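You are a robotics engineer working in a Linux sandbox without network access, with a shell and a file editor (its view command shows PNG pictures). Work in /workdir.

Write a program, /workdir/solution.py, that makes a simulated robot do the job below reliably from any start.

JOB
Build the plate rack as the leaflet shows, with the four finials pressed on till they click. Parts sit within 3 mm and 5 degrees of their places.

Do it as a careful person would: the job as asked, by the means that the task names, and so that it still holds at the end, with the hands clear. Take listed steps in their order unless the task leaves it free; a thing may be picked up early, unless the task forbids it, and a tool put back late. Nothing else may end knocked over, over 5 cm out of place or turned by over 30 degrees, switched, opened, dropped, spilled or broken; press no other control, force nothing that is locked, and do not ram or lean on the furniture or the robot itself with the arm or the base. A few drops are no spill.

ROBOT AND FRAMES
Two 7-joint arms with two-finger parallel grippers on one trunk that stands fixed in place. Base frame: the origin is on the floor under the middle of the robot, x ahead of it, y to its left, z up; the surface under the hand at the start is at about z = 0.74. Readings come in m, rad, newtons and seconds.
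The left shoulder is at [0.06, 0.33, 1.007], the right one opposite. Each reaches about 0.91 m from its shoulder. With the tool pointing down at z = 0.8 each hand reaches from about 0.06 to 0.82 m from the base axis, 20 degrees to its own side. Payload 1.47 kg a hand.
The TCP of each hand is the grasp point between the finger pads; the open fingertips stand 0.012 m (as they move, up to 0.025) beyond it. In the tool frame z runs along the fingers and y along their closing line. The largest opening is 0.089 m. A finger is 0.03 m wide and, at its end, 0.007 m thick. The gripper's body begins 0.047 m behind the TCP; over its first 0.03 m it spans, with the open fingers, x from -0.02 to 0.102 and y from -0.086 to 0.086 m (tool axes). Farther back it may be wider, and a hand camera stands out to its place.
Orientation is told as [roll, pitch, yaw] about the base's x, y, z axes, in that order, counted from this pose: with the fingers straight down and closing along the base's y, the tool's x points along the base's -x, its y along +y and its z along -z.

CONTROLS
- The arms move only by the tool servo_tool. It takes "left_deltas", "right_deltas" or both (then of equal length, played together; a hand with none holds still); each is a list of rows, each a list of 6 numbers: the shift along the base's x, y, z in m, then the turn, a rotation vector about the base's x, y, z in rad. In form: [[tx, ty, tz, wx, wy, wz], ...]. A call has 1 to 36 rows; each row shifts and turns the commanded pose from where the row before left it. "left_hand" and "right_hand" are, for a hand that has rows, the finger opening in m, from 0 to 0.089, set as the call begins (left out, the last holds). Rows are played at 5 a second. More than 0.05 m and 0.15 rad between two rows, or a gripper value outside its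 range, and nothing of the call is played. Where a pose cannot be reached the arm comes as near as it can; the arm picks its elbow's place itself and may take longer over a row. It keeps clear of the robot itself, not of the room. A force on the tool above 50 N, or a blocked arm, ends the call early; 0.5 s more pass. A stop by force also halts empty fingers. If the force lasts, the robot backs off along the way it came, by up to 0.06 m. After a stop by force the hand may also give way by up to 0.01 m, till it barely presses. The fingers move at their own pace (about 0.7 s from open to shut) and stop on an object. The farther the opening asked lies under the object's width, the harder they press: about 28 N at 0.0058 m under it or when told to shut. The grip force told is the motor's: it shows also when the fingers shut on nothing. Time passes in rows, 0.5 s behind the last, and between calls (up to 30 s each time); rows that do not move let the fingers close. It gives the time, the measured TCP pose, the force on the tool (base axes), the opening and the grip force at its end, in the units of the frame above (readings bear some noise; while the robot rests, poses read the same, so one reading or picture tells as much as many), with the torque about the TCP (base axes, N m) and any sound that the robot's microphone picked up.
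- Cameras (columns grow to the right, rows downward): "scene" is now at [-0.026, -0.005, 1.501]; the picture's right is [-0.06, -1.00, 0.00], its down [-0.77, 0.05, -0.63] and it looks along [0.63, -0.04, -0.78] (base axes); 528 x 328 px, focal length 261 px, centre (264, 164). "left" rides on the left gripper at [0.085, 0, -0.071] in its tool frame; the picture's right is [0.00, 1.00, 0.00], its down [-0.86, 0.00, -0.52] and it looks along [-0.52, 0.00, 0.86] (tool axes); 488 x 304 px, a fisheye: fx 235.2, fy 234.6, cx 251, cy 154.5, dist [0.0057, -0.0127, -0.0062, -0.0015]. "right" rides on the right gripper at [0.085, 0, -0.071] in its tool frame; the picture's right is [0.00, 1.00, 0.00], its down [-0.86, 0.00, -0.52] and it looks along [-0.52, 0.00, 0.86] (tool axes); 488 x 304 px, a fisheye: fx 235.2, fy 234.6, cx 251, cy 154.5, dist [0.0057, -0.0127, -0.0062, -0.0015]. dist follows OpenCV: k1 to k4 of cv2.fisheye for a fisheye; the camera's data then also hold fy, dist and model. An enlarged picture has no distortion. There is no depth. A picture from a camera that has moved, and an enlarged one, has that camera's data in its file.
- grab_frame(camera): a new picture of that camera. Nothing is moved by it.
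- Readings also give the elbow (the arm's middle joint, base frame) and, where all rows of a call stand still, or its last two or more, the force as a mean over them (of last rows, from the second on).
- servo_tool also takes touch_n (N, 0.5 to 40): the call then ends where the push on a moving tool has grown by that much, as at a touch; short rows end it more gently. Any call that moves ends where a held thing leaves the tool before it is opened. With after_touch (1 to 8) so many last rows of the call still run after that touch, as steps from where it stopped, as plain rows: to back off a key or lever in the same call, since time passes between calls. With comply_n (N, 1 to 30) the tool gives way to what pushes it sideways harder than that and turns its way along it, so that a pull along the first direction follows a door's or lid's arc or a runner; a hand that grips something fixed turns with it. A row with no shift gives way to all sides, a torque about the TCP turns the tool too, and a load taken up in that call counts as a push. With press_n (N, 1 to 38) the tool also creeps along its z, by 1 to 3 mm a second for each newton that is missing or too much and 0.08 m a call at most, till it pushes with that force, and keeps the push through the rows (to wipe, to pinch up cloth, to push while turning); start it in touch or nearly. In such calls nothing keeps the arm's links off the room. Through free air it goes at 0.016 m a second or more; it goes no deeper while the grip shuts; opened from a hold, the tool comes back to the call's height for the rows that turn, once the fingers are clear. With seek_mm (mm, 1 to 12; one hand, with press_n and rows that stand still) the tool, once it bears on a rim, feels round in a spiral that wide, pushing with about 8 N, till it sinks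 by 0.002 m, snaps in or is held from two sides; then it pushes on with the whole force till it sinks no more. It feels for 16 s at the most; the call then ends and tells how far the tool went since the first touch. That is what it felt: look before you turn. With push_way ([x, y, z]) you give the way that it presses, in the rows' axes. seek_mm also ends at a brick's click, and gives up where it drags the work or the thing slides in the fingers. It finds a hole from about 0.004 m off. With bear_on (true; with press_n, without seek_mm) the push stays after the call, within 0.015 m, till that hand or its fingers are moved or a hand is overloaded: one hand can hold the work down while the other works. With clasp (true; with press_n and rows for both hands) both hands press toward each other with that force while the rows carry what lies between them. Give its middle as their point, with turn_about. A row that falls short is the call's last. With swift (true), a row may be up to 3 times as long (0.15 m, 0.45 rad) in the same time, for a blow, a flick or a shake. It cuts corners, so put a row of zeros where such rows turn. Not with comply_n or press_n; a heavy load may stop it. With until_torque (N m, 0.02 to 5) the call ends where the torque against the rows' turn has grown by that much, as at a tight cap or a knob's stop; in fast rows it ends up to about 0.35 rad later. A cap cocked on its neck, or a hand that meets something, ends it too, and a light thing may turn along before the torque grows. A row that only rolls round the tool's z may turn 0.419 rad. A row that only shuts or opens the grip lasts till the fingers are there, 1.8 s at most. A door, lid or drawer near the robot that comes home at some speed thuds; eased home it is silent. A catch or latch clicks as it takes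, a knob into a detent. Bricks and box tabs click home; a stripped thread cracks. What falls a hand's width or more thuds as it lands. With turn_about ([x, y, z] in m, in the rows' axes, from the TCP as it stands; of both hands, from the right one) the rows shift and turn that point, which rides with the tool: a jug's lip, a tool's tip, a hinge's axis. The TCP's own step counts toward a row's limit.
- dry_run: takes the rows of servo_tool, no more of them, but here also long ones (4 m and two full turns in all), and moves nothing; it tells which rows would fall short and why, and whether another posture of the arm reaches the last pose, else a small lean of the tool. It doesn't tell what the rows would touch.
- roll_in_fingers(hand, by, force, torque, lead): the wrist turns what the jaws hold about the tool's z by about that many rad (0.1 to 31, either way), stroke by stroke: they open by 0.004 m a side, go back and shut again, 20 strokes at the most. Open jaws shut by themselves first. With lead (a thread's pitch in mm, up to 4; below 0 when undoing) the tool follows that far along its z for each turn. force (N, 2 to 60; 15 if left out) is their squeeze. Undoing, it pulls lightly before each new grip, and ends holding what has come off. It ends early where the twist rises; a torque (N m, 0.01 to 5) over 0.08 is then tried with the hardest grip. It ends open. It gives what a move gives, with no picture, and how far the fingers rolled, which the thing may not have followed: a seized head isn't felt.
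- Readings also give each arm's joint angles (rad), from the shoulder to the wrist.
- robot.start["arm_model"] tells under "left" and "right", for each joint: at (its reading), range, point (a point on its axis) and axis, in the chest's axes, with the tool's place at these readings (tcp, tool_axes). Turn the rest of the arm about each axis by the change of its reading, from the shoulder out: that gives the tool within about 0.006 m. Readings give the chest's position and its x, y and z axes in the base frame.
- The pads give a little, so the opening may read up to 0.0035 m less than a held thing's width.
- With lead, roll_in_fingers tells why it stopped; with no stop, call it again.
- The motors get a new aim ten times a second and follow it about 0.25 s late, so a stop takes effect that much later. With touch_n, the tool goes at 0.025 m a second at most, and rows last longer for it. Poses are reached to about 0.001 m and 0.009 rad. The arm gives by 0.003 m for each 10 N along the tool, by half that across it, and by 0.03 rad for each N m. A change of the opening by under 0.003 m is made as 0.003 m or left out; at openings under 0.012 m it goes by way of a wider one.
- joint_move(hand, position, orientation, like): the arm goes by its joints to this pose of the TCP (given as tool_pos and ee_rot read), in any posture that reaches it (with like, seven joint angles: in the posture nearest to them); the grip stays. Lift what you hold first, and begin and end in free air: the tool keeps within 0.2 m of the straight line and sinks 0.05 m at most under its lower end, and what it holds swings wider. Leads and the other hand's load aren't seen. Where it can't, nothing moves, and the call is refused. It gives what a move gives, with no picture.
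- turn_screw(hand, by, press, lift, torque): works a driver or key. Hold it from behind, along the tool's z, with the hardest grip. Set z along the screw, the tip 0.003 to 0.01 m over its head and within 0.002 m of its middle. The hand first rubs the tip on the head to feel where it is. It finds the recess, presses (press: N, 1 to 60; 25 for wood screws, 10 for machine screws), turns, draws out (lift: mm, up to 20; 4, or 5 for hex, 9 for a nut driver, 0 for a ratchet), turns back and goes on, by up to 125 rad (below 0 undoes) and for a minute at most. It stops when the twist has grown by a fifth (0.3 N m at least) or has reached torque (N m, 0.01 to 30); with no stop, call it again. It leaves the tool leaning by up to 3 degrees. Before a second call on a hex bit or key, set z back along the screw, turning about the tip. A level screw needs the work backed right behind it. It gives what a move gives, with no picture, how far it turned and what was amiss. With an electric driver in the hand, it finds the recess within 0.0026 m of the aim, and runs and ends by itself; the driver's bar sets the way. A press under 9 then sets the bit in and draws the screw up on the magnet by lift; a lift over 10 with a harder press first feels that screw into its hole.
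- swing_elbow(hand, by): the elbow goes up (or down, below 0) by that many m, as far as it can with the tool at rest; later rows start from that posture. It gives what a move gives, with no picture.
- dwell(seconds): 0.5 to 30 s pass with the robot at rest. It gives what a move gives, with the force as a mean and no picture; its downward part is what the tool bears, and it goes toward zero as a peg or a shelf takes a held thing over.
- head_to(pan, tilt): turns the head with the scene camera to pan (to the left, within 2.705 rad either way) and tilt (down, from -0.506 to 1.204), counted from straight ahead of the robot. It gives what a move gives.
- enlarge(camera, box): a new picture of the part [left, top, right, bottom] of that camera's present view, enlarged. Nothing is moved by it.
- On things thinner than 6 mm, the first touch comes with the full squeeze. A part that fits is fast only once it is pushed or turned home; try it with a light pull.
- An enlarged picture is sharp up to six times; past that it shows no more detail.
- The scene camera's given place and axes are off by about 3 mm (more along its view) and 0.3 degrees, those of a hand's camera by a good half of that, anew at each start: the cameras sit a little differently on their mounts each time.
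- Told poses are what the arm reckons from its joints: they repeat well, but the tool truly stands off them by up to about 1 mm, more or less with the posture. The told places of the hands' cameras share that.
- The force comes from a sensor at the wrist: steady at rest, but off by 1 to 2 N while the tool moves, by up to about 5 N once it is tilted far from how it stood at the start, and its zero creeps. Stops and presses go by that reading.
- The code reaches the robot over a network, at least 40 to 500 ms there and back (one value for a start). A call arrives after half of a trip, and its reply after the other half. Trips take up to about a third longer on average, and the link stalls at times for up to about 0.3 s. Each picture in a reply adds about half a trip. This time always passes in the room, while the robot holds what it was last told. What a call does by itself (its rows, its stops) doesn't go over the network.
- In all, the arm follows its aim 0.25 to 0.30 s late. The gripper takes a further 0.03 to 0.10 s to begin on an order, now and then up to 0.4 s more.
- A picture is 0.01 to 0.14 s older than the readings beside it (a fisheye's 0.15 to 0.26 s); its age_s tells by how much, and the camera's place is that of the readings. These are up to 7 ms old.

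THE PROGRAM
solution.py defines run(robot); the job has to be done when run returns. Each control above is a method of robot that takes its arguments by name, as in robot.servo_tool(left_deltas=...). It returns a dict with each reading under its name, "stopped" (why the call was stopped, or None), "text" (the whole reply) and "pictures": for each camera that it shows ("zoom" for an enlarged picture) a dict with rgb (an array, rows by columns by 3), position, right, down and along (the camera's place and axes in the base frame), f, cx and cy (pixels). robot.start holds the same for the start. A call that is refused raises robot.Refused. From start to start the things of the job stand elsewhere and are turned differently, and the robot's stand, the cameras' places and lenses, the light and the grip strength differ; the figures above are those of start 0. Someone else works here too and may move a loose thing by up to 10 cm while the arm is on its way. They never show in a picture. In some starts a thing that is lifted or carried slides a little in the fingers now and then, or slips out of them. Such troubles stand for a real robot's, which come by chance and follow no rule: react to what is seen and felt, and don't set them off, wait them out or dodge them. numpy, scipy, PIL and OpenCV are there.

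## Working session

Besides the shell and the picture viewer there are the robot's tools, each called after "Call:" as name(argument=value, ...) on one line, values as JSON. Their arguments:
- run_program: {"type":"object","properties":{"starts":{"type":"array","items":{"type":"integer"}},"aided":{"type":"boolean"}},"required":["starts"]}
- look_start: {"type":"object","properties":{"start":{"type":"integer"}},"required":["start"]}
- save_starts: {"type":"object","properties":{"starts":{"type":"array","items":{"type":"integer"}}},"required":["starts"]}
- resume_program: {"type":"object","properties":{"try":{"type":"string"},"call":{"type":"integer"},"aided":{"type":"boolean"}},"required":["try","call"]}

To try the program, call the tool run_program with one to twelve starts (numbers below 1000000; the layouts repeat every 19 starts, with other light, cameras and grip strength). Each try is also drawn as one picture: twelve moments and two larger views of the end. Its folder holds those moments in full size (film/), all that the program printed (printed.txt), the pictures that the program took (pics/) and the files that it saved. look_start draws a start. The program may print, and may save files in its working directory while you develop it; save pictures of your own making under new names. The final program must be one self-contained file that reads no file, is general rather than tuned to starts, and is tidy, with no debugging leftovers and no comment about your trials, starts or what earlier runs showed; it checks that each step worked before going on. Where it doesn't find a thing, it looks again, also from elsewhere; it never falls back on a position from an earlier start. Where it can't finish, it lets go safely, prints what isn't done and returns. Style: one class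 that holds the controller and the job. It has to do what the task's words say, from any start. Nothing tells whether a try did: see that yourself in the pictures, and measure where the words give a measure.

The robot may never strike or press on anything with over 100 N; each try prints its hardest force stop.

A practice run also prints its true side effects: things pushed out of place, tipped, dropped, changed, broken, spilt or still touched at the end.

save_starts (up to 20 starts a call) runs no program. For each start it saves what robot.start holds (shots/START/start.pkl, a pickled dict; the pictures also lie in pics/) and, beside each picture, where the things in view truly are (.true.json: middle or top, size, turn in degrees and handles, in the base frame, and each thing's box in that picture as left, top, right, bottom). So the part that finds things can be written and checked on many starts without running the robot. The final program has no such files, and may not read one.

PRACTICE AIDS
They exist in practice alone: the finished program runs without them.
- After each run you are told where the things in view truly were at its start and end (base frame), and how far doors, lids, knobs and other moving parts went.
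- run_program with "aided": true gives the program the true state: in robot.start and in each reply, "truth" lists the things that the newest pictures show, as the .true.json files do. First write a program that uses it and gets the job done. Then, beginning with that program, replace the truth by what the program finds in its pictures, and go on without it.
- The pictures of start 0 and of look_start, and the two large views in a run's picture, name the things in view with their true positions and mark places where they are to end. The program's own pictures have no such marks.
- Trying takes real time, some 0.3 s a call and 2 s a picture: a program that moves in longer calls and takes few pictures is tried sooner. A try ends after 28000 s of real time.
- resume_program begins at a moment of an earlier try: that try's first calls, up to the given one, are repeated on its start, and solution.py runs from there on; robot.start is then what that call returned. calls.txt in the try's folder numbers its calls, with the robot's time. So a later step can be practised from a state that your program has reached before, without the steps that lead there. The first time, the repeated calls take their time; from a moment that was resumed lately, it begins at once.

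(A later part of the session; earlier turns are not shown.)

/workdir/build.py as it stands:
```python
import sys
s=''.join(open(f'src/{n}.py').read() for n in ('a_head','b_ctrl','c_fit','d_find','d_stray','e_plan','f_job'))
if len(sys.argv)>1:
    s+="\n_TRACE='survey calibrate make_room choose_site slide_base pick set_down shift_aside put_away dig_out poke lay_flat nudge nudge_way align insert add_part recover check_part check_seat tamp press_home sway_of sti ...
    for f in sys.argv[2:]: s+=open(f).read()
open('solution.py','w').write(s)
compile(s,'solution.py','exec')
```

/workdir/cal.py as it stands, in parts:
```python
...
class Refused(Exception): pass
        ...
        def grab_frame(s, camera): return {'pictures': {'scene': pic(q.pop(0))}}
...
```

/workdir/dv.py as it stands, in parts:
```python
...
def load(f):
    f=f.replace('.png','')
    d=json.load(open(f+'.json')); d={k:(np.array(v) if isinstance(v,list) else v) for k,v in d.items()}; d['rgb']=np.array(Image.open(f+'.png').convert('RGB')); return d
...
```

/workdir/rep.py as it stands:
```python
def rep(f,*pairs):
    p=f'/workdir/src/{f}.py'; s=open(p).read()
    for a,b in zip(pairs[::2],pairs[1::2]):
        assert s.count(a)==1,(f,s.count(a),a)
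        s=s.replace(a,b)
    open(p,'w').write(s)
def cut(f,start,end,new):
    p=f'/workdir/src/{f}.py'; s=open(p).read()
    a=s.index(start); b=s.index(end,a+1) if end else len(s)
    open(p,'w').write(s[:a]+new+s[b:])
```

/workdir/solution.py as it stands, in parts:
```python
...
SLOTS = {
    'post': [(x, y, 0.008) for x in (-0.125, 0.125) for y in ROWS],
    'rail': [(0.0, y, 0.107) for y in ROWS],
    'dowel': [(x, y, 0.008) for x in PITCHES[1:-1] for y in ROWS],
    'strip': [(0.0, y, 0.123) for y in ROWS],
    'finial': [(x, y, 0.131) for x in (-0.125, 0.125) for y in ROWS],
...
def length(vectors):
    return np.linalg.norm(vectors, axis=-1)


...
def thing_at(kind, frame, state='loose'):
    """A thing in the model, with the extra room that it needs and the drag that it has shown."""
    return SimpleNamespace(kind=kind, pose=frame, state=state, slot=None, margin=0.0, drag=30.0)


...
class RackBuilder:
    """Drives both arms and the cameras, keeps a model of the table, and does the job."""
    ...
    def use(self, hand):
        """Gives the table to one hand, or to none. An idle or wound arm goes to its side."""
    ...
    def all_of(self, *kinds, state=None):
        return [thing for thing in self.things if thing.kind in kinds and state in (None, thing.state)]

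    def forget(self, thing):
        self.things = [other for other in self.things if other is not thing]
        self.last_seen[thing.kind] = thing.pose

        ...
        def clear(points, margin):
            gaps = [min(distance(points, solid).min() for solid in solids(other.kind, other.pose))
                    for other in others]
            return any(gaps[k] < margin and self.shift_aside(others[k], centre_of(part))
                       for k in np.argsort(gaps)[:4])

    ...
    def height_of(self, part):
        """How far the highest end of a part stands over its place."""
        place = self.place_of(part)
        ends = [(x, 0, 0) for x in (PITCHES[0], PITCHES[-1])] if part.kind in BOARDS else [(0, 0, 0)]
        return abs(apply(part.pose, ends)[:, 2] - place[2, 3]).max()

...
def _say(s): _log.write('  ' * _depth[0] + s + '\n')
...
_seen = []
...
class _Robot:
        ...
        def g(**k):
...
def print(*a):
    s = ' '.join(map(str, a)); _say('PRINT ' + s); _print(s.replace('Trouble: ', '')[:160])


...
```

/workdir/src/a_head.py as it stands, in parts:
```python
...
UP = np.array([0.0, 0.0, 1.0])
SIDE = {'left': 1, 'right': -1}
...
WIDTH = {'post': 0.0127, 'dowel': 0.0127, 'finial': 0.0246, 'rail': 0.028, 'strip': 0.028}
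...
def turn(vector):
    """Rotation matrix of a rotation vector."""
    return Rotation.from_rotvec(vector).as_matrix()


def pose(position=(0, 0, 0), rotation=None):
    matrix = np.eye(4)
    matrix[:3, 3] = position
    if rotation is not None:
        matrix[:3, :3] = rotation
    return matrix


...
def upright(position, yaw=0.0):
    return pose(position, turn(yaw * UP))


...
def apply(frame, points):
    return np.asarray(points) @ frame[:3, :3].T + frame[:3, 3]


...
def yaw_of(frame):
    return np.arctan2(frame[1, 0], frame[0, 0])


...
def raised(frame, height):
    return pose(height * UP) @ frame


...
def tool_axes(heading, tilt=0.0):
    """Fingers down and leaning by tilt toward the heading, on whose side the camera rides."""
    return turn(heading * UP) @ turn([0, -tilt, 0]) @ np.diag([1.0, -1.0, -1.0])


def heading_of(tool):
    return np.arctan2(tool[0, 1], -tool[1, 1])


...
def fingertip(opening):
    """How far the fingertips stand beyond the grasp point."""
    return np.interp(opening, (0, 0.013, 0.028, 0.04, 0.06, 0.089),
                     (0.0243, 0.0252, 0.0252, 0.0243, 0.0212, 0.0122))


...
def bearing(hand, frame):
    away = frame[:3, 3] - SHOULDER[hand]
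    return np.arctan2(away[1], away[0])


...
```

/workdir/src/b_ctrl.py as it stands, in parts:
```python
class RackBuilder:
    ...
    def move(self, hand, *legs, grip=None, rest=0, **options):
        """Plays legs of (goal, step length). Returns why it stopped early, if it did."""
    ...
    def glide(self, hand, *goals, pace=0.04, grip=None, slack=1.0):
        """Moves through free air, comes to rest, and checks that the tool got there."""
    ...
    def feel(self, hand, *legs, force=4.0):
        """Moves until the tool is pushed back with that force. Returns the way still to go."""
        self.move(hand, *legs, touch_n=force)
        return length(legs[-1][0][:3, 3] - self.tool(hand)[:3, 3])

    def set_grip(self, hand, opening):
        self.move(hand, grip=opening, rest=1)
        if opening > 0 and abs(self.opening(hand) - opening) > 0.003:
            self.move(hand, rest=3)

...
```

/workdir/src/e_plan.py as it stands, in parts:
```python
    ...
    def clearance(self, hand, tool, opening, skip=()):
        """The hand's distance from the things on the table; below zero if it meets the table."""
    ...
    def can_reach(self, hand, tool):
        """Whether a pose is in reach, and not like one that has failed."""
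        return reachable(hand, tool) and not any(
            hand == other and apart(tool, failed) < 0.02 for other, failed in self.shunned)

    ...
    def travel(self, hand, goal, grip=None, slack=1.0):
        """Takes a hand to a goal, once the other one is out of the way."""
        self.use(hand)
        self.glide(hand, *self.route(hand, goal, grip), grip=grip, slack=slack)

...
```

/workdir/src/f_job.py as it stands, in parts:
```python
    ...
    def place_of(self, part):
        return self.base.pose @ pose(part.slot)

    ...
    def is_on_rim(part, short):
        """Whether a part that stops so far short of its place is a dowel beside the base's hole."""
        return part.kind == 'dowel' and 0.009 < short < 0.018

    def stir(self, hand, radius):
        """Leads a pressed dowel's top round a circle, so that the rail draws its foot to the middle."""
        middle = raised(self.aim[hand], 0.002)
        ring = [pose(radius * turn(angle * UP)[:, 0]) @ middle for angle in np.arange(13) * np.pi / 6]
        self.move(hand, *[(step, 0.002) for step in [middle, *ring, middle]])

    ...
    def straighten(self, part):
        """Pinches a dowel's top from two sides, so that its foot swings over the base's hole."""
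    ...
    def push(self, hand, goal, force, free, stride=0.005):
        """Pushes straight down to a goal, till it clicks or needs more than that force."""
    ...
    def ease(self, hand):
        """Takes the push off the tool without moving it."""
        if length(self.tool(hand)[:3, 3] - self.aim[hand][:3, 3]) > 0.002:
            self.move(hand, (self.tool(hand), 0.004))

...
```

```bash
cd /workdir; cp -r src src_bak_ctx12a; cat > ed28.py <<'E'
from rep import rep, cut
rep('f_job', """            if not self.is_on_rim(part, short):
                break
""", """            # A dowel that stops this far short stands on the rim of the base's hole.
            if part.kind != 'dowel' or not 0.009 < short < 0.018:
                break
""", """        for radius in (0.004, 0.006):
            if not leave and self.is_on_rim(part, self.tool(hand)[2, 3] - down[2, 3]):
                self.stir(hand, radius)
                self.push(hand, raised(down, -beyond), limit, free)
        short = self.tool(hand)[2, 3] - down[2, 3]
        self.ease(hand)
        self.move(hand, (raised(down, 0.012 + short), 0.006))
        part.pose = raised(self.place_of(part), leave + short)
""", """        short = self.tool(hand)[2, 3] - down[2, 3]
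        self.ease(hand)
        self.move(hand, (raised(down, 0.012 + short), 0.006))
        if part.kind == 'dowel' and not leave and short < 0.009 and self.meets_stub(hand, down):
            short = ON_RIM
        part.pose = raised(self.place_of(part), leave + short)

    def meets_stub(self, hand, down):
        \"\"\"Feels over the rail for a leaning dowel that the pressing fingers have passed by.\"\"\"
        beside = pose(-0.012 * turn(heading_of(down) * UP)[:, 0]) @ down
        self.move(hand, (raised(down, 0.02), 0.006), (raised(beside, 0.02), 0.006), rest=1)
        left = self.feel(hand, (raised(beside, 0.005), 0.004), force=3.0)
        self.move(hand, (raised(beside, 0.02), 0.006))
        return left > 0.003
""", "max(part.pose[2, 3] - place[2, 3], 0.014 * (part.kind == 'dowel'), leave) - leave",
     "max(part.pose[2, 3] - place[2, 3], ON_RIM * (part.kind == 'dowel'), leave) - leave")
cut('f_job', "    @staticmethod\n    def is_on_rim", "    def sway_of", "")
cut('f_job', "    def straighten", "    def lower", '''    def straighten(self, part):
        """Lifts a dowel off the rim by its top, from two sides, so that the pads set it upright."""
        place = self.place_of(part)
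        hands = sorted(SIDE, key=lambda hand: hand != self.working)
        for spin in (0, np.pi / 2):
            for tilt, hand, back in itertools.product((0, 0.1, 0.2, 0.35, 0.5), hands, (0, np.pi)):
                axes = tool_axes(yaw_of(place) + spin + back, tilt)
                pinch = apply(place, (0.118 + 0.01 * np.sin(tilt)) * UP)
                tool = pose(pinch - axes @ (-0.005, 0, fingertip(WIDTH['dowel'])), axes)
                if self.can_reach(hand, raised(tool, 0.03)) and self.clearance(hand, tool, 0.032, [part]) > 0:
                    self.travel(hand, raised(tool, 0.03), grip=0.032)
                    self.feel(hand, (tool, 0.004), force=3.0)
                    self.set_grip(hand, 0.0)
                    low = self.aim[hand]
                    self.move(hand, (raised(low, 0.004), 0.001), rest=3)
                    self.feel(hand, (raised(low, -0.002), 0.001), force=6.0)
                    self.set_grip(hand, 0.032)
                    self.glide(hand, raised(tool, 0.03), pace=0.01)
                    break

''')
E
python3 ed28.py; grep -n "^ENTRY" -B3 -A3 src/a_head.py; grep -n "def heading_of" -A6 src/a_head.py; grep -n "def clearance" -A28 src/e_plan.py; grep -n "def between" -A14 src/a_head.py
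```

```text
79-    'finial': [(x, y, 0.131) for x in (-0.125, 0.125) for y in ROWS],
80-}
81-# How far above its place a part first meets the rack.
82:ENTRY = {'post': 0.014, 'rail': 0.033, 'dowel': 0.115, 'strip': 0.017, 'finial': 0.009}
83-# Where the pegs wait, in the holder's frame.
84-POCKETS = [(kind, (x, y, z)) for kind, y, z in
85-           (('dowel', -0.048, 0.006), ('dowel', 0.0, 0.006), ('post', 0.048, 0.012))
198:def heading_of(tool):
199-    return np.arctan2(tool[0, 1], -tool[1, 1])
200-
201-
202-def between(start, goal, pace):
203-    """Tool poses from start to goal, turning the way that keeps the wrist within its range."""
204-    headings = heading_of(start), heading_of(goal)
23:    def clearance(self, hand, tool, opening, skip=()):
24-        """The hand's distance from the things on the table; below zero if it meets the table."""
25-        points, room = self.hand_skin(opening)
26-        points = apply(tool, points)
27-        wrist = wrist_of(hand, tool)
28-        above = min((points[:, 2] - room).min() + 0.001, wrist[2] - 0.06) - self.table
29-        if above < 0:
30-            return above
31-        return min(self.gap(points, room, skip), self.gap(wrist[None], 0.06, skip))
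32-
33-    def room(self, hand, tool, opening, skip=()):
34-        """The clearance of a hand together with what it holds."""
35-        if not self.holds(hand):
36-            return self.clearance(hand, tool, opening, skip)
37-        points, skip = self.part_skin(self.held.kind, tool @ self.held.grip), [self.held, *skip]
38-        return min(self.clearance(hand, tool, opening, skip), self.gap(points, skip=skip),
39-                   points[:, 2].min() - self.table)
40-
41-    def can_reach(self, hand, tool):
42-        """Whether a pose is in reach, and not like one that has failed."""
43-        return reachable(hand, tool) and not any(
44-            hand == other and apart(tool, failed) < 0.02 for other, failed in self.shunned)
45-
46-    def part_skin(self, kind, frame):
47-        if kind not in self.skins:
48-            self.skins[kind] = np.concatenate([skin(solid, 0.01) for solid in solids(kind, np.eye(4))])
49-        return apply(frame, self.skins[kind])
50-
51-    @staticmethod
202:def between(start, goal, pace):
203-    """Tool poses from start to goal, turning the way that keeps the wrist within its range."""
204-    headings = heading_of(start), heading_of(goal)
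205-    first, last = (turn(-h * UP) @ end[:3, :3] for h, end in zip(headings, (start, goal)))
206-    tilt = Rotation.from_matrix(last @ first.T).as_rotvec()
207-    swing, shift = headings[1] - headings[0], goal[:3, 3] - start[:3, 3]
208-    count = int(np.ceil(max(length(shift) / pace, (abs(swing) + length(tilt)) / 0.13, 1)))
209-    return [pose(start[:3, 3] + share * shift,
210-                 turn((headings[0] + share * swing) * UP) @ turn(share * tilt) @ first)
211-            for share in np.arange(1, count + 1) / count]
212-
213-
214-def fingertip(opening):
215-    """How far the fingertips stand beyond the grasp point."""
216-    return np.interp(opening, (0, 0.013, 0.028, 0.04, 0.06, 0.089),
```

```bash
cd /workdir; python3 - <<'E'
from rep import rep
rep('a_head', "'strip': 0.017, 'finial': 0.009}\n", "'strip': 0.017, 'finial': 0.009}\n# How high a dowel stands whose foot has missed the base's hole.\nON_RIM = 0.014\n")
rep('f_job', """            # A dowel that stops this far short stands on the rim of the base's hole.
            if part.kind != 'dowel' or not 0.009 < short < 0.018:
""", """            if part.kind != 'dowel' or abs(short - ON_RIM) > 0.005:
""")
E
sed -i "s/ sway_of stir / sway_of meets_stub /" build.py
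cat > inject9.py <<'E'


# dev: dowels are steered onto the rim; some are then given up or forgotten; the run stops after the dowels
_sway8, _tamp8 = RackBuilder.sway_of, RackBuilder.tamp
_st8 = dict(first=set(), spoil=False, stalls=0, rng=np.random.default_rng())
def _s8(self, part):
    s = _sway8(self, part)
    if _st8['spoil']:
        _st8['spoil'] = False
        a = np.pi * (len(_st8['first']) % 4 != 3) + _st8['rng'].uniform(-0.7, 0.7)
        s = 0.003 * np.array([np.cos(a), np.sin(a), 0]) * -1
        _say(f'INJECT sway {s}')
    return s
def _t8(self, part, leave=0.0):
    first = part.kind == 'dowel' and not leave and part.slot not in _st8['first']
    if first:
        _st8['first'].add(part.slot); _st8['spoil'] = True
    _tamp8(self, part, leave)
    if part.kind == 'dowel' and not leave:
        _say(f"RESULT {'first' if first else 'again'} {self.height_of(part):.4f}")
    if first and self.height_of(part) > 0.009:
        _st8['stalls'] += 1
        if _st8['stalls'] in (3, 4):
            if _st8['stalls'] == 4: self.forget(part)
            raise RuntimeError('injected stall')
RackBuilder.sway_of, RackBuilder.tamp = _s8, _t8
_add8 = RackBuilder.add_part
def _a8(self, kind):
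    if kind == 'strip':
        self.use(None); self.robot.grab_frame(camera='scene')
        raise KeyError('stop after the dowels')
    return _add8(self, kind)
RackBuilder.add_part = _a8
def _truth(t):
    m = np.array(t.get('centre') or (0, 0, 0), float); key = t.get('name'), 
    near = [k for k, (n, p, a) in enumerate(_seen) if n == t.get('name') and length(m - p) < 0.012]
    if not near or length(m - _seen[near[-1]][1]) > 0.0015 or abs(t['tilt'] - _seen[near[-1]][2]) >= 1:
        _seen.append((t.get('name'), m, t['tilt']))
        _say(f"TRUTH {t['name'].split()[-1]} {m} t{t['tilt']} {t['foot_top_z']}")
E
python3 build.py dev inject9.py; cat > t9.py <<'E'
import numpy as np, pickle, glob, itertools, os
os.chdir('/tmp')
src=open('/workdir/solution.py').read(); g={}; exec(src,g); globals().update({k:v for k,v in g.items() if not k.startswith('__') and k!='print'})
st=pickle.load(open(sorted(glob.glob('/workdir/shots/*/start.pkl'))[0],'rb'))
S=RackBuilder(SimpleNamespace(start=st,Refused=KeyError))
log=[]
S.travel=lambda hand,goal,grip=None: log.append(f"{hand[0]}{np.degrees(heading_of(goal)):.0f}/{np.degrees(np.arccos(-goal[2,2])):.0f}")
for n in ('feel','set_grip','move','glide'): setattr(S,n,lambda *a,**k:None)
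for x,y,yaw in ((0.634,0.025,84),(0.611,0,70),(0.563,0.074,103),(0.603,0.077,89),(0.65,0,90)):
    S.base=thing_at('base',upright((x,y,0.74),np.radians(yaw)),'built'); S.things=[S.base]
    for kind in ('post','rail','dowel'):
        for slot in SLOTS[kind]:
            t=thing_at(kind,S.base.pose@pose(slot),'built'); t.slot=slot; S.things.append(t)
    out=[]
    for d in S.all_of('dowel'):
        log.clear(); S.working='left'; S.straighten(d); out.append('+'.join(log))
    print(x,y,yaw,out)
E
python3 t9.py
```

```text
0.634 0.025 84 ['r84/0+r-6/0', 'l-96/0+l-6/0', 'r84/6+l-6/6', 'l-96/0+l-6/0', 'l84/0+l-6/6', 'l84/0+l-6/0', 'l84/0+l-6/0', 'l84/0+l-6/0']
0.611 0 70 ['r70/0+r-20/0', 'l70/0+l-20/0', 'r70/0+r-20/0', 'l70/0+l-20/0', 'l70/0+l-20/6', 'l70/0+l-20/0', 'l70/0+l-20/0', 'l70/0+l-20/0']
0.563 0.074 103 ['l-77/nan+l13/0', 'l-77/nan+l13/0', 'l-77/nan+l13/0', 'l-77/nan+l13/0', 'l-77/nan+l13/0', 'l-77/nan+l13/0', 'l-77/nan+l13/0', 'l-77/nan+l13/0']
0.603 0.077 89 ['l-91/0+l-1/0', 'l-91/0+l-1/0', 'l89/0+l-1/0', 'l-91/0+l-1/0', 'l89/0+l-1/0', 'l89/0+l-1/0', 'l89/0+l-1/0', 'l89/0+l-1/0']
0.65 0 90 ['r90/0+r-0/6', 'l-90/0+l-0/0', 'r90/11+r-0/6', 'l-90/0+l-0/0', 'l-90/11+l-0/6', 'l-90/0+l-0/0', 'l90/0+l-0/6', 'l-90/0+l-0/0']/workdir/t9.py:7: RuntimeWarning: invalid value encountered in arccos
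  S.travel=lambda hand,goal,grip=None: log.append(f"{hand[0]}{np.degrees(heading_of(goal)):.0f}/{np.degrees(np.arccos(-goal[2,2])):.0f}")
```

```bash
cd /workdir; python3 - <<'E'
from rep import rep
rep('f_job', """        for spin in (0, np.pi / 2):
            for tilt, hand, back in itertools.product((0, 0.1, 0.2, 0.35, 0.5), hands, (0, np.pi)):
                axes = tool_axes(yaw_of(place) + spin + back, tilt)
""", """        for line in (yaw_of(place), yaw_of(place) + np.pi / 2):
            for tilt, hand in itertools.product((0, 0.1, 0.2, 0.35, 0.5), hands):
                axes = tool_axes(line - np.pi * np.round((line - bearing(hand, place)) / np.pi), tilt)
""")
E
python3 build.py dev inject9.py; python3 t9.py 2>/dev/null
```

```text
0.634 0.025 84 ['r84/0+r-6/0', 'l-96/0+l-6/0', 'r84/6+l-6/6', 'l-96/0+l-6/0', 'l-96/0+l-6/6', 'l-96/0+l-6/0', 'l-96/0+l-6/0', 'l-96/0+l-6/0']
0.611 0 70 ['r70/0+r-20/0', 'l-110/0+l-20/0', 'r70/0+r-20/0', 'l-110/0+l-20/0', 'l-110/0+l-20/6', 'l-110/0+l-20/0', 'l-110/0+l-20/0', 'l-110/0+l-20/0']
0.563 0.074 103 ['l-77/0+l13/0', 'l-77/0+l13/0', 'l-77/0+l13/0', 'l-77/0+l13/0', 'l-77/0+l13/0', 'l-77/0+l13/0', 'l-77/0+l13/0', 'l-77/0+l13/0']
0.603 0.077 89 ['l-91/0+l-1/0', 'l-91/0+l-1/0', 'l-91/0+l-1/0', 'l-91/0+l-1/0', 'l-91/0+l-1/0', 'l-91/0+l-1/0', 'l-91/0+l-1/0', 'l-91/0+l-1/0']
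0.65 0 90 ['r90/0+r0/6', 'l-90/0+l0/0', 'r90/11+r0/6', 'l-90/0+l0/0', 'l-90/11+l0/6', 'l-90/0+l0/0', 'l-90/0+l0/6', 'l-90/0+l0/0']
```

Call:
run_program(starts=[207,141,33], aided=true)

```text
start 207: the program ran to its end; ended at 1239 s after 828 calls; force stops 0; side effects: none; picture: runs/039_start207/film.png
truly, at the start (base frame, m): plate rack base middle [0.711, -0.004, 0.751], turned 70.0 degrees; corner post middle [0.653, 0.369, 0.818], turned -90.0 degrees; corner post middle [0.653, 0.323, 0.818], turned -90.0 degrees; corner post middle [0.653, 0.277, 0.818], turned -90.0 degrees; corner post middle [0.653, 0.231, 0.818], turned -90.0 degrees; dowel middle [0.605, 0.369, 0.804], turned -90.0 degrees; dowel middle [0.605, 0.323, 0.804], turned -90.0 degrees; dowel middle [0.605, 0.277, 0.804], turned -90.0 degrees; dowel middle [0.605, 0.231, 0.804], turned -90.0 degrees; dowel middle [0.557, 0.369, 0.804], turned -90.0 degrees; dowel middle [0.557, 0.323, 0.804], turned -90.0 degrees; dowel middle [0.557, 0.277, 0.804], turned -90.0 degrees; dowel middle [0.557, 0.231, 0.804], turned -90.0 degrees; drilled top rail middle [0.665, -0.223, 0.76], turned 0.0 degrees; walnut cap strip middle [0.664, -0.331, 0.756], turned 1.0 degrees; drilled top rail middle [0.665, -0.281, 0.76], turned 0.0 degrees
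truly, at the end (base frame, m): plate rack base middle [0.611, -0.003, 0.751], turned 70.0 degrees; corner post middle [0.607, 0.131, 0.814], turned -114.0 degrees; corner post middle [0.522, -0.104, 0.814], turned -132.0 degrees; corner post middle [0.701, 0.097, 0.814], turned -105.0 degrees; corner post middle [0.616, -0.138, 0.814], turned -121.0 degrees; dowel middle [0.59, 0.084, 0.805], turned -120.0 degrees; dowel middle [0.573, 0.037, 0.806], turned -119.0 degrees; dowel middle [0.556, -0.01, 0.805], turned -118.0 degrees; dowel middle [0.539, -0.057, 0.805], turned -119.0 degrees; dowel middle [0.684, 0.05, 0.805], turned -121.0 degrees; dowel middle [0.667, 0.003, 0.805], turned -117.0 degrees; dowel middle [0.65, -0.044, 0.805], turned -115.0 degrees; dowel middle [0.633, -0.091, 0.805], turned -118.0 degrees; drilled top rail middle [0.565, 0.013, 0.855], turned 70.0 degrees; walnut cap strip middle [0.664, -0.331, 0.756], turned 1.0 degrees; drilled top rail middle [0.658, -0.021, 0.855], turned 70.0 degrees
                      ~~~~~~~~~~~~~^^^^^^
  File "solution.py", line 2647, in _a8
    raise KeyError('stop after the dowels')
KeyError: 'stop after the dowels'

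real 2519 cpu 61 MB 312

start 141: the program ran to its end; ended at 1579 s after 959 calls; force stops 0; side effects: none; picture: runs/039_start141/film.png
truly, at the start (base frame, m): plate rack base middle [0.634, 0.025, 0.751], turned -96.0 degrees; corner post middle [0.603, 0.369, 0.818], turned -90.0 degrees; corner post middle [0.603, 0.323, 0.818], turned -90.0 degrees; corner post middle [0.603, 0.277, 0.818], turned -90.0 degrees; corner post middle [0.603, 0.231, 0.818], turned -90.0 degrees; dowel middle [0.555, 0.369, 0.804], turned -90.0 degrees; dowel middle [0.555, 0.323, 0.804], turned -90.0 degrees; dowel middle [0.555, 0.277, 0.804], turned -90.0 degrees; dowel middle [0.555, 0.231, 0.804], turned -90.0 degrees; dowel middle [0.507, 0.369, 0.804], turned -90.0 degrees; dowel middle [0.507, 0.323, 0.804], turned -90.0 degrees; dowel middle [0.507, 0.277, 0.804], turned -90.0 degrees; dowel middle [0.507, 0.231, 0.804], turned -90.0 degrees; drilled top rail middle [0.584, -0.216, 0.76], turned -6.0 degrees; walnut cap strip middle [0.612, -0.335, 0.756], turned 3.0 degrees; drilled top rail middle [0.615, -0.281, 0.76], turned 0.0 degrees
truly, at the end (base frame, m): plate rack base middle [0.635, 0.025, 0.751], turned -96.0 degrees; corner post middle [0.598, 0.154, 0.814], turned -112.0 degrees; corner post middle [0.573, -0.095, 0.814], turned -129.0 degrees; corner post middle [0.697, 0.144, 0.814], turned -100.0 degrees; corner post middle [0.672, -0.105, 0.814], turned -114.0 degrees; dowel middle [0.593, 0.104, 0.805], turned -120.0 degrees; dowel middle [0.588, 0.054, 0.806], turned -117.0 degrees; dowel middle [0.583, 0.005, 0.805], turned -116.0 degrees; dowel middle [0.578, -0.045, 0.805], turned -114.0 degrees; dowel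 middle [0.692, 0.094, 0.805], turned -118.0 degrees; dowel middle [0.688, 0.044, 0.805], turned -114.0 degrees; dowel middle [0.682, -0.005, 0.805], turned -116.0 degrees; dowel middle [0.677, -0.055, 0.805], turned -117.0 degrees; drilled top rail middle [0.585, 0.029, 0.855], turned 84.0 degrees; walnut cap strip middle [0.612, -0.335, 0.756], turned 3.0 degrees; drilled top rail middle [0.685, 0.019, 0.855], turned 84.0 degrees
                      ~~~~~~~~~~~~~^^^^^^
  File "solution.py", line 2647, in _a8
    raise KeyError('stop after the dowels')
KeyError: 'stop after the dowels'

real 3302 cpu 64 MB 320

start 33: the program ran to its end; ended at 1330 s after 858 calls; force stops 0; side effects: none; picture: runs/039_start33/film.png
truly, at the start (base frame, m): plate rack base middle [0.729, -0.037, 0.751], turned 78.0 degrees; corner post middle [0.653, 0.369, 0.818], turned -90.0 degrees; corner post middle [0.653, 0.323, 0.818], turned -90.0 degrees; corner post middle [0.653, 0.277, 0.818], turned -90.0 degrees; corner post middle [0.653, 0.231, 0.818], turned -90.0 degrees; dowel middle [0.605, 0.369, 0.804], turned -90.0 degrees; dowel middle [0.605, 0.323, 0.804], turned -90.0 degrees; dowel middle [0.605, 0.277, 0.804], turned -90.0 degrees; dowel middle [0.605, 0.231, 0.804], turned -90.0 degrees; dowel middle [0.557, 0.369, 0.804], turned -90.0 degrees; dowel middle [0.557, 0.323, 0.804], turned -90.0 degrees; dowel middle [0.557, 0.277, 0.804], turned -90.0 degrees; dowel middle [0.557, 0.231, 0.804], turned -90.0 degrees; drilled top rail middle [0.665, -0.223, 0.76], turned 0.0 degrees; walnut cap strip middle [0.667, -0.339, 0.756], turned 4.0 degrees; drilled top rail middle [0.665, -0.281, 0.76], turned 0.0 degrees
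truly, at the end (base frame, m): plate rack base middle [0.611, -0.02, 0.751], turned 79.0 degrees; corner post middle [0.587, 0.112, 0.814], turned -116.0 degrees; corner post middle [0.538, -0.133, 0.814], turned -134.0 degrees; corner post middle [0.685, 0.092, 0.814], turned -105.0 degrees; corner post middle [0.636, -0.153, 0.814], turned -121.0 degrees; dowel middle [0.577, 0.063, 0.805], turned -122.0 degrees; dowel middle [0.567, 0.014, 0.806], turned -121.0 degrees; dowel middle [0.558, -0.035, 0.805], turned -120.0 degrees; dowel middle [0.548, -0.084, 0.805], turned -120.0 degrees; dowel middle [0.675, 0.043, 0.805], turned -121.0 degrees; dowel middle [0.665, -0.006, 0.805], turned -118.0 degrees; dowel middle [0.655, -0.055, 0.805], turned -115.0 degrees; dowel middle [0.645, -0.104, 0.805], turned -118.0 degrees; drilled top rail middle [0.563, -0.011, 0.855], turned 79.0 degrees; walnut cap strip middle [0.667, -0.339, 0.756], turned 4.0 degrees; drilled top rail middle [0.66, -0.03, 0.855], turned 79.0 degrees
the dowel does not go down.
                      ~~~~~~~~~~~~~^^^^^^
  File "solution.py", line 2647, in _a8
    raise KeyError('stop after the dowels')
KeyError: 'stop after the dowels'

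real 2575 cpu 67 MB 314
```

```bash
cd /workdir; for r in runs/039_*; do echo $r; grep -E "RESULT|PRINT|^ *straighten|^ *finish|find_seated|=True" $r/trace.txt | sed -E 's/^ +//; s/ dowel@.*t=/ t=/' | cut -c1-60 | tr '\n' ';'; echo; done; f=runs/039_start141/trace.txt; a=$(grep -n "straighten" $f | head -1| cut -d: -f1);  sed -n "$((a-22)),$((a+75))p" $f | sed -E 's/ j\[.*\]//; s/^ +//' | cut -c1-120
```

```text
runs/039_start141
RESULT first 0.0007;RESULT first 0.0131;straighten t=500;RESULT again 0.0133;straighten t=568;RESULT again 0.0120;straighten t=654;RESULT again 0.0007;RESULT first 0.0119;straighten t=857;RESULT again 0.0026;RESULT first 0.0017;RESULT first 0.0017;RESULT first 0.0016;RESULT first 0.0011;RESULT first 0.0015;PRINT                       ~~~~~~~~~~~~~^^^^^^;PRINT real 3302 cpu 64 MB 320;
runs/039_start207
=True;RESULT first 0.0003;RESULT first 0.0011;RESULT first 0.0011;RESULT first 0.0012;RESULT first 0.0006;RESULT first 0.0003;RESULT first 0.0002;RESULT first 0.0003;PRINT                       ~~~~~~~~~~~~~^^^^^^;PRINT real 2519 cpu 61 MB 312;
runs/039_start33
=True;RESULT first 0.0001;RESULT first 0.0145;straighten t=523;RESULT again 0.0001;RESULT first 0.0003;RESULT first 0.0001;RESULT first 0.0197;PRINT Trouble: the dowel does not go down.;finish t=913;RESULT again 0.0001;RESULT first 0.0006;RESULT first 0.0011;RESULT first 0.0006;PRINT                       ~~~~~~~~~~~~~^^^^^^;PRINT real 2575 cpu 67 MB 314;
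#276 r n2  [0.6892 -0.0019 0.9093 h28.1 t10.7] F[-0.3 -0.3  9.6] o0.0  
#277 r n2  [0.6892 -0.0019 0.9094 h28.1 t11.1] F[-1.2 -0.6 11.8] o0.0  
#278 r n2  [0.6891 -0.0019 0.9094 h28.1 t11.2] F[-1.1 -0.5 13.8] o0.0  
#279 r n2  [0.6889 -0.0018 0.9094 h28.1 t11.4] F[-0.4 -0.5 15. ] o0.0  
#280 r n2  [0.6889 -0.0019 0.9092 h28.4 t10.9] F[-0.1  0.2 17.6] o0.0  
#281 r n1  [0.6889 -0.0019 0.9091 h28.3 t11.0] F[-0.4 -0.1 18.7] o0.0  
TRUTH dowel [ 0.684 -0.003  0.823] t3 [0.765, 0.881]
#282 r n1  [0.6891 -0.0019 0.9080 h28.3 t11.0] F[-0.8 -0.4 19.8] o0.0  
TRUTH post [0.696 0.145 0.814] t1 [0.748, 0.88]
TRUTH post [ 0.671 -0.104  0.814] t1 [0.748, 0.88]
TRUTH dowel [ 0.683 -0.003  0.821] t4 [0.763, 0.879]
TRUTH dowel [ 0.676 -0.054  0.805] t1 [0.748, 0.863]
TRUTH rail [0.683 0.021 0.855] t1 [0.847, 0.863]
#283 r n3  [0.6874 -0.0018 0.9058 h28.2 t11.2] F[ 0.4 -1.  20.8] o0.0  
TRUTH dowel [ 0.683 -0.003  0.819] t5 [0.761, 0.877]
#284 r n3  [0.6869 -0.0014 0.9040 h27.9 t11.0] F[-0.1 -2.3 23.8] o0.0  
#285 r n2  [0.6863 -0.0013 0.9038 h28.2 t11.1] F[-0.1 -1.7 26.9] o0.0  
#286 r n2  [0.6865 -0.0013 0.9038 h28.3 t11.2] F[-1.1 -2.3 30.3] o0.0  
TRUTH post [0.697 0.145 0.814] t0 [0.748, 0.88]
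#287 r n8  [0.6858 -0.0016 0.9040 h28.8 t10.7] F[-0.9 -0.3  0.3] o0.0  
#288 r n3  [0.6880 -0.0026 0.9157 h28.8 t10.7] F[-0.1 -0.1 -0.2] o0.0  
RESULT first 0.0131
straighten dowel@[0.6817 -0.0056 0.7623 y84.3 l0.0] t=500
#289 r n13  [0.6807 -0.0036 0.9246 h84.8 t5.4] F[-0.2  0.1 -0.3] o0.0318  
#290 r n3  [0.6827 -0.0031 0.9231 h84.2 t5.9] F[-0.1  0.4 -0.4] o0.0318  
#291 r n8 T3.0 [0.6822 -0.0031 0.8925 h84.3 t5.8] F[-0.4  0.1 -0.2] o0.0318  
TRUTH post [0.697 0.145 0.814] t1 [0.748, 0.88]
TRUTH post [ 0.671 -0.104  0.814] t0 [0.748, 0.88]
TRUTH dowel [ 0.684 -0.003  0.819] t3 [0.761, 0.877]
TRUTH dowel [ 0.676 -0.054  0.806] t0 [0.748, 0.863]
TRUTH rail [0.685 0.021 0.855] t1 [0.847, 0.864]
#292 r n1  [0.6823 -0.0029 0.8930 h84.3 t5.9] F[-0.3  0.4  0.2] o0.0129  
TRUTH dowel [ 0.684 -0.003  0.823] t3 [0.765, 0.881]
TRUTH dowel [ 0.676 -0.054  0.81 ] t1 [0.752, 0.867]
TRUTH rail [0.685 0.02  0.859] t1 [0.851, 0.868]
#293 r n8  [0.6821 -0.0032 0.8969 h84.3 t5.9] F[-0.2  0.  -1.2] o0.0129  
TRUTH dowel [ 0.684 -0.003  0.819] t3 [0.761, 0.877]
TRUTH dowel [ 0.676 -0.054  0.806] t1 [0.748, 0.863]
TRUTH rail [0.685 0.021 0.855] t1 [0.847, 0.864]
#294 r n7 T6.0 [0.6823 -0.0030 0.8930 h84.3 t5.9] F[-0.7 -0.3  2.4] o0.0129  
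TRUTH post [0.697 0.145 0.814] t0 [0.748, 0.88]
TRUTH dowel [ 0.683 -0.003  0.819] t4 [0.761, 0.877]
TRUTH rail [0.683 0.021 0.855] t0 [0.847, 0.863]
#295 r n1  [0.6823 -0.0029 0.8907 h84.3 t5.9] F[-0.3  0.2 -0.5] o0.0325  
#296 r n6  [0.6822 -0.0034 0.9228 h84.3 t5.9] F[-0.2  0.1 -0.3] o0.0325  
#297 r n15  [0.6848 -0.0055 0.9230 h-5.6 t5.7] F[-0.2  0.  -0.2] o0.0325  
#298 r n8 T3.0 [0.6851 -0.0059 0.8933 h-5.6 t5.7] F[0.  0.1 0. ] o0.0325  
#299 r n1  [0.6849 -0.0053 0.8927 h-5.6 t5.7] F[-0.3  0.1 -0.1] o0.0129  
TRUTH dowel [ 0.683 -0.003  0.823] t4 [0.765, 0.881]
TRUTH dowel [ 0.676 -0.055  0.809] t1 [0.751, 0.867]
TRUTH rail [0.683 0.02  0.859] t0 [0.851, 0.867]
#300 r n8  [0.6846 -0.0054 0.8965 h-5.6 t5.7] F[-0.3  0.2 -1.2] o0.0129  
TRUTH dowel [ 0.683 -0.003  0.819] t4 [0.761, 0.877]
TRUTH dowel [ 0.676 -0.054  0.806] t1 [0.748, 0.863]
TRUTH rail [0.684 0.021 0.855] t0 [0.847, 0.863]
#301 r n7 T6.0 [0.6850 -0.0052 0.8928 h-5.6 t5.7] F[-0.9  0.   2.5] o0.0129  
TRUTH post [ 0.671 -0.104  0.814] t1 [0.748, 0.88]
#302 r n1  [0.6846 -0.0057 0.8903 h-5.6 t5.7] F[-0.3  0.2 -0.3] o0.0325  
#303 r n6  [0.6852 -0.0060 0.9222 h-5.6 t5.7] F[-0.3  0.2 -0.5] o0.0325  
#304 r n3  [0.6840 -0.0060 0.9234 h-6.1 t5.7] F[-0.2  0.1 -0.4] o0.0325  
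tamp dowel@[0.6817 -0.0056 0.7623 y84.3 l0.0] 0.0000 t=536
#305 r n10  [0.6887 -0.0018 0.9105 h27.4 t11.5] F[-0.2  0.4 -0.2] o0.0  
sway_of dowel@[0.6817 -0.0056 0.7623 y84.3 l0.0] t=539
fit ov048 base q0.73 n1065 d[ 0.   0.3  0.  -0.  -0.   2. ]
fit ov049 dowel q0.87 n80 d[  0.   -0.   -0.2 -34.8 -26.8  -0. ]
=[-0.0008 -0.0005  0.    ]
TRUTH post [ 0.671 -0.104  0.814] t0 [0.748, 0.88]
TRUTH dowel [ 0.683 -0.003  0.819] t3 [0.761, 0.877]
#308 r n6 T3.0 [0.6892 -0.0015 0.9044 h27.4 t11.5] F[-0.2  0.2  0.3] o0.0 STOP 4 (righttouch 
TRUTH dowel [ 0.682 -0.003  0.819] t4 [0.761, 0.877]
#309 r n2  [0.6887 -0.0014 0.9044 h27.4 t11.6] F[-0.1  0.   2.4] o0.0  
TRUTH dowel [ 0.683 -0.003  0.819] t3 [0.761, 0.877]
#310 r n2  [0.6897 -0.0013 0.9044 h27.3 t11.6] F[-1.4 -0.9  6. ] o0.0  
#311 r n2  [0.6893 -0.0013 0.9044 h27.4 t11.8] F[-0.9  0.1  7.8] o0.0  
#312 r n2  [0.6893 -0.0013 0.9044 h27.4 t11.9] F[-1.2 -0.1  9.8] o0.0  
TRUTH dowel [ 0.683 -0.003  0.819] t4 [0.761, 0.877]
#313 r n2  [0.6890 -0.0014 0.9043 h27.3 t11.4] F[ 0.1  0.9 11.3] o0.0  
TRUTH dowel [ 0.683 -0.003  0.819] t3 [0.761, 0.877]
#314 r n2  [0.6896 -0.0016 0.9043 h27.3 t11.4] F[-1.6  0.1 14. ] o0.0  
#315 r n2  [0.6895 -0.0014 0.9043 h27.7 t11.5] F[-2.  -0.1 16. ] o0.0  
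TRUTH dowel [ 0.683 -0.003  0.819] t4 [0.761, 0.877]
#316 r n2  [0.6889 -0.0016 0.9043 h27.3 t12.1] F[-0.9 -0.5 18.6] o0.0  
#317 r n2  [0.6889 -0.0013 0.9043 h27.2 t11.8] F[-1.5 -0.6 20.8] o0.0  
TRUTH dowel [ 0.683 -0.003  0.819] t3 [0.761, 0.877]
#318 r n2  [0.6893 -0.0013 0.9042 h27.6 t11.3] F[-2.2 -0.8 23. ] o0.0  
TRUTH dowel [ 0.683 -0.003  0.819] t4 [0.761, 0.877]
#319 r n2  [0.6889 -0.0014 0.9042 h27.6 t11.6] F[-1.2 -0.1 24.9] o0.0  
#320 r n2  [0.6890 -0.0014 0.9042 h27.6 t11.7] F[-2.1 -0.6 27. ] o0.0  
#321 r n2  [0.6890 -0.0013 0.9042 h27.2 t11.8] F[-2.1  0.1 29.1] o0.0  
#322 r n2  [0.6889 -0.0014 0.9041 h27.2 t11.7] F[-1.6  0.1 30.7] o0.0  
#323 r n2  [0.6889 -0.0014 0.9041 h27.2 t11.7] F[-2.1 -0.6 33.1] o0.0  
#324 r n2  [0.6892 -0.0014 0.9040 h27.4 t11.3] F[-2.5  0.3 35.2] o0.0  
#325 r n9  [0.6884 -0.0005 0.9044 h27.5 t11.1] F[-0.1  0.1 -0.2] o0.0  
TRUTH dowel [ 0.683 -0.003  0.819] t3 [0.761, 0.877]
#326 r n3  [0.6889 0.0000 0.9166 h27.0 t11.6] F[-0.2 -0.1 -0.5] o0.0  
RESULT again 0.0133
straighten dowel@[0.6815 -0.0055 0.7625 y84.4 l0.0] t=568
#327 r n13  [0.6812 -0.0021 0.9236 h84.1 t5.9] F[-0.5  0.2 -0.2] o0.0318  
```

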